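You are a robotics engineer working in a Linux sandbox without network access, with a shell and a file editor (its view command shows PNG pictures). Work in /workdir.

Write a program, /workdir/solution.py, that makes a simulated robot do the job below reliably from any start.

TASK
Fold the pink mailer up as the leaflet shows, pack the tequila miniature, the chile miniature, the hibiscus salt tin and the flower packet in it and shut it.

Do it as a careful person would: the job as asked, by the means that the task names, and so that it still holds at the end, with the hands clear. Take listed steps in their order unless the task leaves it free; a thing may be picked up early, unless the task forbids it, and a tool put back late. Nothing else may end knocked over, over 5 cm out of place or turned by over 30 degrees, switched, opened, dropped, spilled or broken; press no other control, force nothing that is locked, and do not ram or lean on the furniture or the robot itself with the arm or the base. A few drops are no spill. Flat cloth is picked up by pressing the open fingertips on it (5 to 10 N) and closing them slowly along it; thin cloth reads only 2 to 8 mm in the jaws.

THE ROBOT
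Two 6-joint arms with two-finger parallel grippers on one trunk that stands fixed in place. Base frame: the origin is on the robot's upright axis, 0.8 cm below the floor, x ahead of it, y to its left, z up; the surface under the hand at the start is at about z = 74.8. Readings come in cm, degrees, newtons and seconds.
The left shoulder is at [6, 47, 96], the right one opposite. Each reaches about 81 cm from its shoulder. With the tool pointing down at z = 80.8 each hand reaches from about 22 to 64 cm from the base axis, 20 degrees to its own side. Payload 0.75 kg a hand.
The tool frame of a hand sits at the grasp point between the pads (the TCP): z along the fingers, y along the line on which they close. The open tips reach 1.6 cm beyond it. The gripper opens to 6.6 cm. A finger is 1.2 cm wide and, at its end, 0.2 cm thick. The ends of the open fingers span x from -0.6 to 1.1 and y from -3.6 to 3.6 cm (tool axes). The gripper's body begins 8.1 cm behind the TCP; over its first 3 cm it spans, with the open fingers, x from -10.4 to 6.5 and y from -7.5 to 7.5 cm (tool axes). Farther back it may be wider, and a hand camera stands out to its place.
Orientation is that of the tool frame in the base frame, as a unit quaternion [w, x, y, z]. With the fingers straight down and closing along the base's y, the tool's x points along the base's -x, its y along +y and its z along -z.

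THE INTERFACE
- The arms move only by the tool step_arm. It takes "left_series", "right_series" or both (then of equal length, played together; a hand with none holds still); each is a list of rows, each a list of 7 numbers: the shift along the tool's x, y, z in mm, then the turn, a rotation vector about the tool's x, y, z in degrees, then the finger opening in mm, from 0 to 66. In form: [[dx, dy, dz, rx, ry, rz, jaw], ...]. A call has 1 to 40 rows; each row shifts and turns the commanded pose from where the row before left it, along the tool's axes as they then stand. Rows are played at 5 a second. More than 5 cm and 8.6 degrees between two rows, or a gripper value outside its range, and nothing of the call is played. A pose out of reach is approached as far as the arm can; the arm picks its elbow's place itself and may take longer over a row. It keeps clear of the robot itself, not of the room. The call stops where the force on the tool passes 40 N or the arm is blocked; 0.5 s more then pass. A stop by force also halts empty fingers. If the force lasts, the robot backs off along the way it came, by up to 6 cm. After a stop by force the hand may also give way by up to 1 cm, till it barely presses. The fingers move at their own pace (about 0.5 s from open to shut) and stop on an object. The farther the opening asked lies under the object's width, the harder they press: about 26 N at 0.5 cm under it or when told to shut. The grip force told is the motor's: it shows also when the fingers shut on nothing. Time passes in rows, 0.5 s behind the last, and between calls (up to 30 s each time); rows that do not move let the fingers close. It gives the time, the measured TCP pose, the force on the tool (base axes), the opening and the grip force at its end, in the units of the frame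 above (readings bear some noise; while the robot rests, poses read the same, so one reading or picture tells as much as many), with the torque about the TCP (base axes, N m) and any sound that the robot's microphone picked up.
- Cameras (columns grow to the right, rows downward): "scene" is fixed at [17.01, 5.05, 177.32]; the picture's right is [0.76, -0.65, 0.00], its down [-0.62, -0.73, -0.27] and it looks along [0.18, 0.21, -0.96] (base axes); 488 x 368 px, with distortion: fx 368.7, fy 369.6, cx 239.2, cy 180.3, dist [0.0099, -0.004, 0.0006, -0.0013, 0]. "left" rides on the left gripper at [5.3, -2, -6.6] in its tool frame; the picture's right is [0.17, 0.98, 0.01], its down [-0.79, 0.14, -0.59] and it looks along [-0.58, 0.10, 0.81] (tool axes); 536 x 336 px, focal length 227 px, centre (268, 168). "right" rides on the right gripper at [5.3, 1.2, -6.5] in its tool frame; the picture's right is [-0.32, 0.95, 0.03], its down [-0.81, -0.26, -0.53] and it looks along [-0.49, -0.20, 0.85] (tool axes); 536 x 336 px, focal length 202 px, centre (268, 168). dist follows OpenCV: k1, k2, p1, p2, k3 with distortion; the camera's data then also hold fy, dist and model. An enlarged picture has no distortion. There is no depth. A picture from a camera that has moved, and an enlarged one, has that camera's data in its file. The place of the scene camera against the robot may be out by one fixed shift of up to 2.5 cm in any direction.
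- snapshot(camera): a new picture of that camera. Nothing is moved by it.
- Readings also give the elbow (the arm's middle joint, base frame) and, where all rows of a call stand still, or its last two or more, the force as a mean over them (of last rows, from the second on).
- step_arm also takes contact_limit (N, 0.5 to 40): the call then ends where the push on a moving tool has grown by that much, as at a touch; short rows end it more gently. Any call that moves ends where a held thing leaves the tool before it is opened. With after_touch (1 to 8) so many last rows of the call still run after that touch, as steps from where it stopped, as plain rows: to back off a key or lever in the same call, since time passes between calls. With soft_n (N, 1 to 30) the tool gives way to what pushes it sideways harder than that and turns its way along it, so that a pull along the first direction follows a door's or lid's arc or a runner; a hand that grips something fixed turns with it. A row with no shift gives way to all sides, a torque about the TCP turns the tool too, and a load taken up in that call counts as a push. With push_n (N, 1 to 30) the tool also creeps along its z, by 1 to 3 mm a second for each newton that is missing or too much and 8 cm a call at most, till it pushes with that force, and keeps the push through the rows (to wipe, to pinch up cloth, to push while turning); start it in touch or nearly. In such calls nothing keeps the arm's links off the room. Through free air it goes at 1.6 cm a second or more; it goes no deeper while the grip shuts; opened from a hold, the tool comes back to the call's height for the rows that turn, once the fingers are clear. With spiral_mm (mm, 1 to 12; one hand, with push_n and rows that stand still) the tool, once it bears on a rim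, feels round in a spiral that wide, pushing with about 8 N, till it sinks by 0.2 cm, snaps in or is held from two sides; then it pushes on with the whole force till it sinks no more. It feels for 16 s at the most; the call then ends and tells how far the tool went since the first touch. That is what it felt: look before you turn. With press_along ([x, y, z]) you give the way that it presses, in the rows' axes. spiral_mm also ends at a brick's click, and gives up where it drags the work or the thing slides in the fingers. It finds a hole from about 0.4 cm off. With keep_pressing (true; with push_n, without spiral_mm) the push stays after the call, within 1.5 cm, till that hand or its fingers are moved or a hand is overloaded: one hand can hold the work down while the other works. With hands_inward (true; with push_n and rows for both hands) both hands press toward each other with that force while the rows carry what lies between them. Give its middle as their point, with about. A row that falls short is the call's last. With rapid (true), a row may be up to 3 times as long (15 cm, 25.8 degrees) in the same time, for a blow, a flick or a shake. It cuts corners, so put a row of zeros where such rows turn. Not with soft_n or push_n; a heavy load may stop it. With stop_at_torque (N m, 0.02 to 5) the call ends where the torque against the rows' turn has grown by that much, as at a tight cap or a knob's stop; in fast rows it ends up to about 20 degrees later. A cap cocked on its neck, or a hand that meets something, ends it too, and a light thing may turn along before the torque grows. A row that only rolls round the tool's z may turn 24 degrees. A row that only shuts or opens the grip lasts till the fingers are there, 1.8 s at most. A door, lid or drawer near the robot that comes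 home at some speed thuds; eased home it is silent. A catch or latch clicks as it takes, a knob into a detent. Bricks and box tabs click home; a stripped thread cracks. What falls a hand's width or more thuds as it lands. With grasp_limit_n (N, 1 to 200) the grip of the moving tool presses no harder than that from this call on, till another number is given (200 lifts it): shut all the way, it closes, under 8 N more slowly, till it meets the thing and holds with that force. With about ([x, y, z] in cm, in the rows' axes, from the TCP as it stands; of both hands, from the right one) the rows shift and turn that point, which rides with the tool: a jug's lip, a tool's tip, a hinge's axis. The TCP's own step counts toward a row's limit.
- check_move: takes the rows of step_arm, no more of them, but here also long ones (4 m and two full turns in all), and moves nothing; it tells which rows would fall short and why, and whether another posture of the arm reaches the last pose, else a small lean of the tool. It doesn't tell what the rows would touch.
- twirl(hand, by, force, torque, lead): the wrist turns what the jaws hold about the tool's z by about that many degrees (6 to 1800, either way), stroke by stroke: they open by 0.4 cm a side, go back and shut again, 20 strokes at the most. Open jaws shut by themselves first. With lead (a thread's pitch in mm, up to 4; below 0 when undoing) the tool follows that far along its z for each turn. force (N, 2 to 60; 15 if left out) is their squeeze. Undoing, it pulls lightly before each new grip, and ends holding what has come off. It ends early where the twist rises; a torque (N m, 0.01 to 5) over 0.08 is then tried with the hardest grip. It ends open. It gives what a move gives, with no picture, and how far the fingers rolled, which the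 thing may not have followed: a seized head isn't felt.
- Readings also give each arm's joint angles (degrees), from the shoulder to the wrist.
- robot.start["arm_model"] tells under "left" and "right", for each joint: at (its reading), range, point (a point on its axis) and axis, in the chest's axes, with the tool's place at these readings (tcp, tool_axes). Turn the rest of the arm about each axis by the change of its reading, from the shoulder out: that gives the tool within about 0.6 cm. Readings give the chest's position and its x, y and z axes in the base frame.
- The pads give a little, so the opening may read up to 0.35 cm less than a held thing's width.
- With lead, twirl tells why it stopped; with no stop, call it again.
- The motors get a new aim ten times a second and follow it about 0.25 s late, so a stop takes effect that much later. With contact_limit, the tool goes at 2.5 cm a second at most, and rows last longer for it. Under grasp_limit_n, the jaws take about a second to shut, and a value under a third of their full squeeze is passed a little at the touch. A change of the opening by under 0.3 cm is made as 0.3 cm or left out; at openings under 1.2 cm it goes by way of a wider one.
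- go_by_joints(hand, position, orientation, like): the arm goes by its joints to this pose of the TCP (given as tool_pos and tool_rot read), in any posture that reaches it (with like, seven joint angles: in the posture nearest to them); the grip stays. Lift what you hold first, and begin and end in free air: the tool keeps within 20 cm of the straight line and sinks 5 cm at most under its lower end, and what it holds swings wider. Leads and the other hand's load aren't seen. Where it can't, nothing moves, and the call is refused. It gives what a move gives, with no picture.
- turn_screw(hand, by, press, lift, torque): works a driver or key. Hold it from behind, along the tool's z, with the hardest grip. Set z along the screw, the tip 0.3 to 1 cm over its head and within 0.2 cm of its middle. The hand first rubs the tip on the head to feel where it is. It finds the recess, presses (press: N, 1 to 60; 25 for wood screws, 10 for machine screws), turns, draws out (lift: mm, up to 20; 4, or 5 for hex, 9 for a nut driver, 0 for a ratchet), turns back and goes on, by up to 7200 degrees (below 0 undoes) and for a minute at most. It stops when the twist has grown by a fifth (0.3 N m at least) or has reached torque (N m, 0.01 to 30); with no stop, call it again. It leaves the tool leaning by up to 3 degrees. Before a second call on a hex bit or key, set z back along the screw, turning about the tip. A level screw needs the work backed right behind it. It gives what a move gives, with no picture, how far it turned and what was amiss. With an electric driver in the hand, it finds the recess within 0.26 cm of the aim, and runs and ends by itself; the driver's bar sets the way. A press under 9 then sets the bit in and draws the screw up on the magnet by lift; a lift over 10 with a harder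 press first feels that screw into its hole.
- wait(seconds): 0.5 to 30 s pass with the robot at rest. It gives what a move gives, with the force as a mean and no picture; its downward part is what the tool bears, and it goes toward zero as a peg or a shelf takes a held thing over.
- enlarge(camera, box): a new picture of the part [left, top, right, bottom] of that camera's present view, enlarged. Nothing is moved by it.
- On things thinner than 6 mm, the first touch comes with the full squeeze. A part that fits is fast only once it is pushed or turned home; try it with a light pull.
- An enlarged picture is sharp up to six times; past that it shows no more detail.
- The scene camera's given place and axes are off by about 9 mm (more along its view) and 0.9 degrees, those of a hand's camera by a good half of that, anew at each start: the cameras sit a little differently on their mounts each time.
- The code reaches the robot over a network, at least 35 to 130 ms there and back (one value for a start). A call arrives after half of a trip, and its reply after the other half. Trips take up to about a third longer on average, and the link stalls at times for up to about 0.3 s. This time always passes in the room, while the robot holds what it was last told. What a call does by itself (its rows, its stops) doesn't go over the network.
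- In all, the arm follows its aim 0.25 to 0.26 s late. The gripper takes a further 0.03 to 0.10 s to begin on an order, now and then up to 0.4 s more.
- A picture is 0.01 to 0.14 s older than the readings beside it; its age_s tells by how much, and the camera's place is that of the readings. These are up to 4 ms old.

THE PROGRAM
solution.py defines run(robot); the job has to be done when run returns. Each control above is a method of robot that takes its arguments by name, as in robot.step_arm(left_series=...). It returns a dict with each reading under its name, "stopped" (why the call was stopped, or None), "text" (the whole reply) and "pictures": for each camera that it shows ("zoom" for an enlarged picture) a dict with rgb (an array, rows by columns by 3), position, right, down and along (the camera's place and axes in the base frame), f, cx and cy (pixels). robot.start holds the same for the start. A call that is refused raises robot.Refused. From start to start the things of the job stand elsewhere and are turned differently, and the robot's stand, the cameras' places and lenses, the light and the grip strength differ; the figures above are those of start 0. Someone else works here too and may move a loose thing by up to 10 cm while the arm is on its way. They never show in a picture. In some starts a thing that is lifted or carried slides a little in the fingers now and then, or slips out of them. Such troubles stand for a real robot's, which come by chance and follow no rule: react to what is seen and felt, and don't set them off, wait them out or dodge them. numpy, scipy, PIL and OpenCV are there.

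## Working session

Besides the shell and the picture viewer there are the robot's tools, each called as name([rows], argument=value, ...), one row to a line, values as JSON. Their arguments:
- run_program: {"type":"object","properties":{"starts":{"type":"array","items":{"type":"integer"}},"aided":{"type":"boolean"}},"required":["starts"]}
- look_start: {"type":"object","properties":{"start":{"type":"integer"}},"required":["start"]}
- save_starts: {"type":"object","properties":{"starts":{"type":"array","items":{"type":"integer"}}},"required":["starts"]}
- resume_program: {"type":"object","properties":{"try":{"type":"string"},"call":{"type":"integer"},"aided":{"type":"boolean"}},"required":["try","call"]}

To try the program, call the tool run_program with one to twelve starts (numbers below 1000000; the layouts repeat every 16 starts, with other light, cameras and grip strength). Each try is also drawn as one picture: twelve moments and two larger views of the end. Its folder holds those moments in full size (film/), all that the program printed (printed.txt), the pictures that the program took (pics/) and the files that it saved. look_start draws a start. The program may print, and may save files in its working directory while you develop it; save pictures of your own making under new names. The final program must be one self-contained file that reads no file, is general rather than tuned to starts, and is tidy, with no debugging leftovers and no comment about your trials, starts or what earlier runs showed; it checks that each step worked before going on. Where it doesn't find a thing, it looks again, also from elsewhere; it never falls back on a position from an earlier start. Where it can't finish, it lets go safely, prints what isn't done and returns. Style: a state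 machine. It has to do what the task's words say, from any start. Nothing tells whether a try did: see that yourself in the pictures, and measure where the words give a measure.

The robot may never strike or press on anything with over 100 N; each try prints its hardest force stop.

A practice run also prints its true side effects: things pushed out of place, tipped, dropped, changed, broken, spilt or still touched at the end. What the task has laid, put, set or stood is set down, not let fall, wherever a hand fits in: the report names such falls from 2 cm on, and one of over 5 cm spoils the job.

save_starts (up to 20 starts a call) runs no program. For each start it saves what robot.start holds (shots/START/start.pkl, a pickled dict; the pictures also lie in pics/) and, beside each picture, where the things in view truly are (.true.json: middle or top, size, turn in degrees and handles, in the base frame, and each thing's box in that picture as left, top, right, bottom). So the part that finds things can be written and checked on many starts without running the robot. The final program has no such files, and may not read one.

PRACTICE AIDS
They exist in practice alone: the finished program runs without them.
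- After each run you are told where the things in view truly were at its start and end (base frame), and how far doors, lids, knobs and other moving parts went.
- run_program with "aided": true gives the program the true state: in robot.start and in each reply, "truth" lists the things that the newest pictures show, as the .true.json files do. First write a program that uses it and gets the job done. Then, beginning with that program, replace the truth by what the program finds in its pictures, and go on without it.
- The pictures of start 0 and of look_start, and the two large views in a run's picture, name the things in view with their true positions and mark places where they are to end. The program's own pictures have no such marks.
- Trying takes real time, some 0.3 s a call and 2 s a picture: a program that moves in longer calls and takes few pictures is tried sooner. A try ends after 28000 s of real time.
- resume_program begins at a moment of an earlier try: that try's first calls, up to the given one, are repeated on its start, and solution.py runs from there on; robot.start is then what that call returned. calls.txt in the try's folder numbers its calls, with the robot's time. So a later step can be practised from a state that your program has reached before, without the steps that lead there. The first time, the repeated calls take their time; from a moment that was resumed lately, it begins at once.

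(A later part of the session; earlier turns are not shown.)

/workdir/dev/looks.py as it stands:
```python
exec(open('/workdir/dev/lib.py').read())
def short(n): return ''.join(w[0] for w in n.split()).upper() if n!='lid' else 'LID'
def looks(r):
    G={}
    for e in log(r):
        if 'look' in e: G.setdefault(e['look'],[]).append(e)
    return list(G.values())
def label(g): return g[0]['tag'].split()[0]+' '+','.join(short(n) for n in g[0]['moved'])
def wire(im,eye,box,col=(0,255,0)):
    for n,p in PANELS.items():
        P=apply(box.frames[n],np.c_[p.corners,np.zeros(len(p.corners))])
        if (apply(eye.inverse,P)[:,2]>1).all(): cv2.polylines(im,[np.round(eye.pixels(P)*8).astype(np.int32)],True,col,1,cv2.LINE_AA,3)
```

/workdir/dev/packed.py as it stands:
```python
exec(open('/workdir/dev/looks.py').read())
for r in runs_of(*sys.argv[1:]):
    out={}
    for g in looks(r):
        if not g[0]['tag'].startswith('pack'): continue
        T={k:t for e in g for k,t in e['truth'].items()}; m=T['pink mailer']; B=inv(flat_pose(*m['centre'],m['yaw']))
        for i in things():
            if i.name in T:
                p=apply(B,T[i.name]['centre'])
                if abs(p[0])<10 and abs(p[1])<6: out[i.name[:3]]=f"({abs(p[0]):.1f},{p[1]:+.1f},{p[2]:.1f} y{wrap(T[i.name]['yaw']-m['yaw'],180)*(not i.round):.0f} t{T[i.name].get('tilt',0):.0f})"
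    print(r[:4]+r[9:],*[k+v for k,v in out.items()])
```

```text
truly, at the start (base frame, cm): pink mailer middle [30.9, 24.3, 75.1], turned -102.0 degrees; tequila miniature middle [36.8, -13.8, 75.8], turned 98.0 degrees; pink mailer inside top [31.3, 24.2, 75.3], turned -102.0 degrees; chile miniature middle [43.0, -0.8, 75.8], turned -175.0 degrees; hibiscus salt tin middle [32.1, 51.8, 75.8], turned 100.0 degrees; flower packet middle [39.8, 55.1, 75.9], turned 7.0 degrees; pink mailer right inner wall middle [26.9, 5.1, 75.1], turned to 0.0 degrees (shut 90.0, open 0.0); pink mailer right back ear middle [37.0, 10.6, 75.1], turned to 0.0 degrees (shut 90.0, open 0.0); pink mailer right wall top middle [27.6, 8.4, 75.1], turned to 0.0 degrees (shut 90.0, open 0.0); pink mailer right outer wall middle [28.3, 11.7, 75.1], turned to -0.0 degrees (shut 90.0, open 0.0); pink mailer right lid wing middle [46.1, 9.9, 75.1], turned to 0.0 degrees (shut 90.0, open 0.0); pink mailer left inner wall middle [35.0, 43.5, 75.1], turned to 0.0 degrees (shut 90.0, open 0.0); pink mailer left wall top middle [34.3, 40.3, 75.1], turned to 0.0 degrees (shut 90.0, open 0.0); pink mailer left outer wall middle [33.6, 36.9, 75.1], turned to -0.0 degrees (shut 90.0, open 0.0); pink mailer left back ear middle [42.1, 34.3, 75.1], turned to 0.0 degrees (shut 90.0, open 0.0); pink mailer right front ear middle [19.8, 14.3, 75.1], turned to -0.0 degrees (shut 90.0, open 0.0)
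truly, at the end (base frame, cm): pink mailer middle [37.4, 6.7, 75.1], turned -95.0 degrees; pink mailer left wall top middle [38.2, 16.2, 81.3], turned to 80.5 degrees (shut 90.0, open 0.0); pink mailer right wall top middle [36.6, -2.7, 81.3], turned to 80.6 degrees (shut 90.0, open 0.0); pink mailer left front ear middle [34.9, 16.5, 78.1], turned to 89.5 degrees (shut 90.0, open 0.0); pink mailer left outer wall middle [38.2, 16.6, 78.2], turned to 89.6 degrees (shut 90.0, open 0.0); pink mailer left lid wing middle [38.2, 15.5, 78.7], turned to 89.0 degrees (shut 90.0, open 0.0); pink mailer left inner wall middle [38.2, 15.9, 78.3], turned to 98.8 degrees (shut 90.0, open 0.0); pink mailer right front ear middle [33.3, -2.5, 78.1], turned to 89.5 degrees (shut 90.0, open 0.0); pink mailer right outer wall middle [36.6, -3.1, 78.2], turned to 89.6 degrees (shut 90.0, open 0.0); pink mailer right lid wing middle [36.7, -2.0, 78.7], turned to 89.0 degrees (shut 90.0, open 0.0); pink mailer right inner wall middle [36.7, -2.4, 78.3], turned to 98.7 degrees (shut 90.0, open 0.0); dry vermouth bottle middle [61.1, -42.1, 112.8], turned -138.0 degrees; vodka bottle middle [50.8, -50.0, 94.3], turned -120.0 degrees; pink mailer lid middle [37.4, 6.7, 81.0], turned to 91.1 degrees (shut 90.0, open 0.0); pink mailer front wall middle [31.5, 7.2, 78.1], turned to 89.2 degrees (shut 90.0, open 0.0); pink mailer tuck flap middle [31.8, 7.2, 78.0], turned to 88.5 degrees (shut 90.0, open 0.0)
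truly, parts that move: pink mailer right inner wall turns from 90 (shut) to 0 (open) degrees: 0 at the start, -3.7 to 110.7 on the way, 98.7 at the end; pink mailer right back ear turns from 90 (shut) to 0 (open) degrees: 0 at the start, -13.4 to 140.6 on the way, 89.5 at the end; pink mailer right wall top turns from 90 (shut) to 0 (open) degrees: 0 at the start, 0 to 99 on the way, 80.6 at the end; pink mailer right outer wall turns from 90 (shut) to 0 (open) degrees: -0 at the start, -0 to 90.4 on the way, 89.6 at the end; pink mailer right lid wing turns from 90 (shut) to 0 (open) degrees: 0 at the start, -0.2 to 89 on the way, 89 at the end; pink mailer left inner wall turns from 90 (shut) to 0 (open) degrees: 0 at the start, 0 to 110.7 on the way, 98.8 at the end; pink mailer left wall top turns from 90 (shut) to 0 (open) degrees: 0 at the start, 0 to 99.2 on the way, 80.5 at the end; pink mailer left outer wall turns from 90 (shut) to 0 (open) degrees: -0 at the start, -0 to 90.3 on the way, 89.6 at the end

start 258: the program ran to its end; ended at 1079 s after 650 calls; force stops 1, the hardest at 40 N; side effects: none; picture: runs/099_start258/film.png
truly, at the start (base frame, cm): pink mailer middle [33.3, 10.9, 75.0], turned -62.0 degrees; tequila miniature middle [39.2, 41.6, 75.7], turned 13.0 degrees; pink mailer inside top [33.7, 11.1, 75.1], turned -62.0 degrees; chile miniature middle [47.6, -13.5, 75.7], turned 60.0 degrees; hibiscus salt tin middle [55.8, 39.6, 75.8], turned -11.0 degrees; flower packet middle [30.3, -12.3, 75.8], turned -153.0 degrees; pink mailer right front ear middle [31.3, -3.9, 75.0], turned to -0.0 degrees (shut 90.0, open 0.0); pink mailer front wall middle [25.5, 6.7, 75.0], turned to 0.0 degrees (shut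 90.0, open 0.0); pink mailer right outer wall middle [39.5, -0.4, 75.0], turned to -0.0 degrees (shut 90.0, open 0.0); pink mailer right wall top middle [41.1, -3.4, 75.0], turned to 0.0 degrees (shut 90.0, open 0.0); pink mailer left back ear middle [35.3, 25.8, 75.0], turned to 0.0 degrees (shut 90.0, open 0.0); pink mailer right inner wall middle [42.7, -6.3, 75.0], turned to 0.0 degrees (shut 90.0, open 0.0); pink mailer left wall top middle [25.6, 25.2, 75.0], turned to 0.0 degrees (shut 90.0, open 0.0); pink mailer left inner wall middle [24.0, 28.2, 75.0], turned to 0.0 degrees (shut 90.0, open 0.0); pink mailer left lid wing middle [43.8, 29.0, 75.0], turned to 0.0 degrees (shut 90.0, open 0.0); pink mailer left outer wall middle [27.2, 22.3, 75.0], turned to -0.0 degrees (shut 90.0, open 0.0)
truly, at the end (base frame, cm): pink mailer middle [34.8, 8.0, 75.0], turned -100.0 degrees; pink mailer left wall top middle [36.4, 17.4, 81.1], turned to 92.8 degrees (shut 90.0, open 0.0); pink mailer right wall top middle [33.1, -1.3, 81.2], turned to 81.0 degrees (shut 90.0, open 0.0); pink mailer left front ear middle [33.1, 18.0, 78.0], turned to 89.5 degrees (shut 90.0, open 0.0); pink mailer left outer wall middle [36.4, 17.8, 78.1], turned to 89.6 degrees (shut 90.0, open 0.0); pink mailer left lid wing middle [36.3, 16.7, 78.6], turned to 89.0 degrees (shut 90.0, open 0.0); pink mailer left inner wall middle [36.3, 17.0, 78.1], turned to 86.6 degrees (shut 90.0, open 0.0); pink mailer right outer wall middle [33.1, -1.7, 78.1], turned to 89.6 degrees (shut 90.0, open 0.0); pink mailer right lid wing middle [33.3, -0.6, 78.6], turned to 89.0 degrees (shut 90.0, open 0.0); pink mailer right inner wall middle [33.2, -1.0, 78.2], turned to 98.2 degrees (shut 90.0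, open 0.0); vodka bottle middle [36.7, -54.7, 93.3], turned -120.0 degrees; pink mailer lid middle [34.8, 8.0, 80.9], turned to 91.1 degrees (shut 90.0, open 0.0); pink mailer front wall middle [28.9, 9.1, 78.0], turned to 89.2 degrees (shut 90.0, open 0.0); pink mailer tuck flap middle [29.2, 9.0, 77.9], turned to 88.5 degrees (shut 90.0, open 0.0)
truly, parts that move: pink mailer right front ear turns from 90 (shut) to 0 (open) degrees: -0 at the start, -22.1 to 155.5 on the way, 89.5 at the end; pink mailer front wall turns from 90 (shut) to 0 (open) degrees: 0 at the start, 0 to 145.8 on the way, 89.2 at the end; pink mailer right outer wall turns from 90 (shut) to 0 (open) degrees: -0 at the start, -0 to 90.4 on the way, 89.6 at the end; pink mailer right wall top turns from 90 (shut) to 0 (open) degrees: 0 at the start, 0 to 99.2 on the way, 81 at the end; pink mailer left back ear turns from 90 (shut) to 0 (open) degrees: 0 at the start, -23.6 to 143 on the way, 89.5 at the end; pink mailer right inner wall turns from 90 (shut) to 0 (open) degrees: 0 at the start, 0 to 110 on the way, 98.2 at the end; pink mailer left wall top turns from 90 (shut) to 0 (open) degrees: 0 at the start, -0.4 to 99.3 on the way, 92.8 at the end; pink mailer left inner wall turns from 90 (shut) to 0 (open) degrees: 0 at the start, 0 to 108 on the way, 86.6 at the end
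lift_lid: stopped in row 16 (right hand): the force on the tool passed its limit at 40 N (the readings are from after the stop); the commanded pose is now the measured one

start 259: the program ran to its end; ended at 1060 s after 637 calls; force stops 0; side effects: none; picture: runs/099_start259/film.png
truly, at the start (base frame, cm): pink mailer middle [50.9, 17.7, 73.8], turned 103.0 degrees; tequila miniature middle [49.1, -16.7, 74.5], turned -115.0 degrees; pink mailer inside top [50.5, 17.6, 73.9], turned 103.0 degrees; chile miniature middle [52.7, 48.9, 74.5], turned 49.0 degrees; hibiscus salt tin middle [28.5, 49.0, 74.6], turned 166.0 degrees; flower packet middle [29.7, -12.2, 74.5], turned -89.0 degrees; pink mailer left lid wing middle [35.9, 3.1, 73.8], turned to 0.0 degrees (shut 90.0, open 0.0); pink mailer left back ear middle [44.9, 3.9, 73.8], turned to 0.0 degrees (shut 90.0, open 0.0); pink mailer right lid wing middle [31.1, 24.5, 73.8], turned to 0.0 degrees (shut 90.0, open 0.0); pink mailer right back ear middle [39.7, 27.6, 73.8], turned to 0.0 degrees (shut 90.0, open 0.0); pink mailer lid middle [33.6, 13.8, 73.8], turned to -0.0 degrees (shut 90.0, open 0.0); pink mailer tuck flap middle [25.4, 12.0, 73.8], turned to -0.0 degrees (shut 90.0, open 0.0); pink mailer left wall top middle [54.5, 1.8, 73.8], turned to 0.0 degrees (shut 90.0, open 0.0); pink mailer left inner wall middle [55.2, -1.5, 73.8], turned to 0.0 degrees (shut 90.0, open 0.0); pink mailer right wall top middle [47.4, 33.6, 73.8], turned to 0.0 degrees (shut 90.0, open 0.0); pink mailer right inner wall middle [46.7, 36.8, 73.8], turned to 0.0 degrees (shut 90.0, open 0.0)
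truly, at the end (base frame, cm): pink mailer middle [35.7, 7.8, 73.8], turned -90.0 degrees; pink mailer left wall top middle [35.8, 17.3, 79.9], turned to 83.3 degrees (shut 90.0, open 0.0); pink mailer right wall top middle [35.7, -1.8, 79.9], turned to 91.3 degrees (shut 90.0, open 0.0); pink mailer left outer wall middle [35.8, 17.6, 76.9], turned to 89.6 degrees (shut 90.0, open 0.0); pink mailer left front ear middle [32.4, 17.3, 76.8], turned to 89.5 degrees (shut 90.0, open 0.0); pink mailer left inner wall middle [35.8, 16.9, 77.0], turned to 95.9 degrees (shut 90.0, open 0.0); pink mailer right outer wall middle [35.7, -2.1, 76.9], turned to 89.6 degrees (shut 90.0, open 0.0); pink mailer right lid wing middle [35.7, -1.0, 77.4], turned to 89.0 degrees (shut 90.0, open 0.0); pink mailer right inner wall middle [35.7, -1.4, 76.9], turned to 88.1 degrees (shut 90.0, open 0.0); pink mailer lid middle [35.8, 7.8, 79.7], turned to 91.1 degrees (shut 90.0, open 0.0)
truly, parts that move: pink mailer left lid wing turns from 90 (shut) to 0 (open) degrees: 0 at the start, -1.7 to 89.5 on the way, 89 at the end; pink mailer left back ear turns from 90 (shut) to 0 (open) degrees: 0 at the start, -17.4 to 137.7 on the way, 89.5 at the end; pink mailer right lid wing turns from 90 (shut) to 0 (open) degrees: 0 at the start, -0.5 to 89.3 on the way, 89 at the end; pink mailer right back ear turns from 90 (shut) to 0 (open) degrees: 0 at the start, -17.4 to 144 on the way, 89.5 at the end; pink mailer lid turns from 90 (shut) to 0 (open) degrees: -0 at the start, -23.1 to 91.1 on the way, 91.1 at the end; pink mailer tuck flap turns from 90 (shut) to 0 (open) degrees: -0 at the start, -11.5 to 124.2 on the way, 88.5 at the end; pink mailer left wall top turns from 90 (shut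) to 0 (open) degrees: 0 at the start, -1.4 to 99.1 on the way, 83.3 at the end; pink mailer left inner wall turns from 90 (shut) to 0 (open) degrees: 0 at the start, 0 to 110.1 on the way, 95.9 at the end
pack: stopped in row 7 (left hand): the held thing left the tool; the commanded pose is now the measured one
```

```bash
cd /workdir && ls runs | tail -15 && cat final.sh && cat outs.sh && wc -l src/*
```

```text
096_start247
097_start237
098_start240
099_start248
099_start249
099_start250
099_start251
099_start252
099_start253
099_start254
099_start255
099_start256
099_start257
099_start258
099_start259
#!/bin/bash
# builds the tidy file
cd /workdir; cat src/*.py | grep -vE '^\s*(note|keep)\(' > solution.py; python3 -m py_compile solution.py && python3 dev/lint.py solution.py; grep -nE 'note\(|keep\(' solution.py; wc -l solution.py
#!/bin/bash
# outs.sh [n lines] [grep pattern] : the last batch
cd /workdir; b=${B:-$(ls runs | tail -1 | cut -c1-3)}; for d in $(ls -dv runs/${b}_*); do echo "#### $d"; grep -E -- "${2:-.}" $d/out.txt | grep -v '^  File\|^Traceback\|^    \|^<run' | tail -n ${1:-200} | cut -c1-200; done; date +%H:%M
   175 src/10_geometry.py
   234 src/20_arms.py
   108 src/25_mailer.py
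   194 src/30_blank.py
    85 src/31_view.py
    63 src/32_room.py
   101 src/34_items.py
   182 src/36_track.py
   209 src/40_hands.py
   136 src/42_sight.py
   190 src/44_porter.py
   659 src/50_job.py
  2336 total
```

```bash
cd /workdir && grep -H -i "slide" runs/099_*/out.txt | cut -c1-160 | head -70; python3 dev/packed.py 99
```

```text
runs/099_start248/out.txt:  slide 0.0 0.59
runs/099_start248/out.txt:  slide 0.0 0.64
runs/099_start248/out.txt:  slide 0.0 0.83
runs/099_start248/out.txt:  slide 0.0 0.84
runs/099_start248/out.txt:  slide 0.0 0.71
runs/099_start248/out.txt:  slide 0.0 0.75
runs/099_start248/out.txt:  slide 0.0 0.86
runs/099_start248/out.txt:  slide 0.0 0.85
runs/099_start249/out.txt:  slide 0.0 0.52
runs/099_start249/out.txt:  slide 0.0 0.63
runs/099_start249/out.txt:  slide 0.0 0.75
runs/099_start249/out.txt:  slide 0.0 0.81
runs/099_start249/out.txt:  slide 0.0 0.52
runs/099_start249/out.txt:  slide 0.0 0.5
runs/099_start249/out.txt:  slide 0.0 0.95
runs/099_start249/out.txt:  slide 0.0 0.95
runs/099_start250/out.txt:  slide 0.0 0.56
runs/099_start250/out.txt:  slide 0.0 0.57
runs/099_start250/out.txt:  slide 0.0 0.61
runs/099_start250/out.txt:  slide 0.0 0.55
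runs/099_start250/out.txt:  slide 0.0 0.79
runs/099_start250/out.txt:  slide 0.0 0.79
runs/099_start250/out.txt:  slide 0.0 0.93
runs/099_start250/out.txt:  slide 0.0 0.88
runs/099_start251/out.txt:  slide 0.0 0.63
runs/099_start251/out.txt:  slide 0.0 0.63
runs/099_start251/out.txt:  slide 0.0 0.8
runs/099_start251/out.txt:  slide 0.0 0.74
runs/099_start251/out.txt:  slide 0.0 0.6
runs/099_start251/out.txt:  slide 0.0 0.58
runs/099_start251/out.txt:  slide 0.0 0.92
runs/099_start251/out.txt:  slide 0.0 0.92
runs/099_start252/out.txt:  slide 0.0 0.58
runs/099_start252/out.txt:  slide 0.0 0.64
runs/099_start252/out.txt:  slide 0.0 0.6
runs/099_start252/out.txt:  slide 0.0 0.59
runs/099_start252/out.txt:  slide 0.0 0.84
runs/099_start252/out.txt:  slide 0.0 0.85
runs/099_start252/out.txt:  slide 0.0 0.95
runs/099_start252/out.txt:  slide 0.0 0.95
runs/099_start253/out.txt:  slide 0.0 0.57
runs/099_start253/out.txt:  slide 0.0 0.57
runs/099_start253/out.txt:  slide 0.0 0.39
runs/099_start253/out.txt:  slide 0.0 0.45
runs/099_start253/out.txt:  slide 0.0 0.73
runs/099_start253/out.txt:  slide 0.0 0.7
runs/099_start253/out.txt:  slide 0.0 0.91
runs/099_start253/out.txt:  slide 0.0 0.91
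runs/099_start254/out.txt:  slide 0.0 0.81
runs/099_start254/out.txt:  slide 0.0 0.82
runs/099_start254/out.txt:  slide 0.0 0.74
runs/099_start254/out.txt:  slide 0.0 0.78
runs/099_start254/out.txt:  slide 0.0 0.86
runs/099_start254/out.txt:  slide 0.0 0.84
runs/099_start254/out.txt:  slide 0.0 0.92
runs/099_start254/out.txt:  slide 0.0 0.92
runs/099_start255/out.txt:  slide 0.0 0.45
runs/099_start255/out.txt:  slide 0.0 0.61
runs/099_start255/out.txt:  slide 0.0 0.87
runs/099_start255/out.txt:  slide 0.0 0.88
runs/099_start255/out.txt:  slide 0.0 0.79
runs/099_start255/out.txt:  slide 0.0 0.78
runs/099_start255/out.txt:  slide 0.0 0.79
runs/099_start255/out.txt:  slide 0.0 0.75
runs/099_start256/out.txt:  slide 0.0 0.57
runs/099_start256/out.txt:  slide 0.0 0.59
runs/099_start256/out.txt:  slide 0.0 0.83
runs/099_start256/out.txt:  slide 0.0 0.74
runs/099_start256/out.txt:  slide 0.0 0.61
runs/099_start256/out.txt:  slide 0.0 0.68
099_248 teq(3.1,+0.2,1.1 y-2 t0) chi(3.0,+0.1,1.1 y-2 t0) hib(3.2,+0.2,2.9 y0 t0) flo(3.0,+0.2,2.9 y0 t0)
099_249 teq(3.2,+0.2,1.1 y-1 t0) chi(2.9,+0.3,1.1 y-1 t0) hib(3.2,+0.3,2.9 y0 t0) flo(3.0,+0.4,3.0 y1 t0)
099_250 teq(3.4,+0.2,0.9 y1 t0) chi(3.0,+0.1,0.9 y1 t0) hib(3.1,+0.3,2.7 y0 t0) flo(3.5,+0.2,2.6 y-1 t0)
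099_251 teq(2.8,+0.1,1.1 y-2 t0) chi(3.0,+0.2,1.1 y0 t0) hib(3.1,+0.3,2.9 y0 t0) flo(3.1,+0.4,3.0 y2 t0)
099_252 teq(2.9,+0.3,1.1 y0 t0) chi(3.3,+0.5,2.9 y5 t0) hib(3.5,+0.5,1.1 y-0 t0) flo(3.4,+0.4,2.9 y3 t0)
099_253 teq(3.1,+0.5,1.0 y2 t0) chi(3.3,+0.2,1.0 y1 t0) hib(3.1,+0.4,2.9 y0 t0) flo(3.4,+0.1,2.8 y-2 t0)
099_254 teq(2.8,+0.4,1.0 y0 t0) chi(3.0,+0.2,2.7 y6 t0) hib(3.2,+0.3,1.1 y-0 t0) flo(3.4,+0.2,2.9 y4 t0)
099_255 teq(3.2,-0.3,1.1 y3 t0) chi(3.1,+0.5,1.1 y0 t0) hib(3.1,+0.3,2.9 y0 t0) flo(3.2,+0.3,2.9 y-1 t0)
099_256 teq(3.2,+0.3,1.0 y-2 t0) chi(2.7,+0.5,1.0 y-1 t0) hib(3.8,+0.2,2.8 y-0 t0) flo(3.0,+0.6,2.8 y-1 t0)
099_257 teq(3.5,+0.4,1.0 y0 t0) chi(3.5,+0.3,2.7 y-2 t0) hib(3.3,+0.2,1.0 y-0 t0) flo(3.2,+0.8,2.8 y1 t0)
099_258 teq(3.6,+0.4,1.0 y-1 t0) chi(2.8,+0.1,1.0 y1 t0) hib(3.6,+0.4,2.8 y0 t0) flo(2.7,+0.1,2.8 y1 t0)
099_259 teq(2.8,+0.3,1.0 y1 t0) chi(3.4,+0.1,1.0 y0 t0) hib(3.6,+0.2,2.8 y0 t0) flo(3.4,+0.1,2.7 y1 t0)
```

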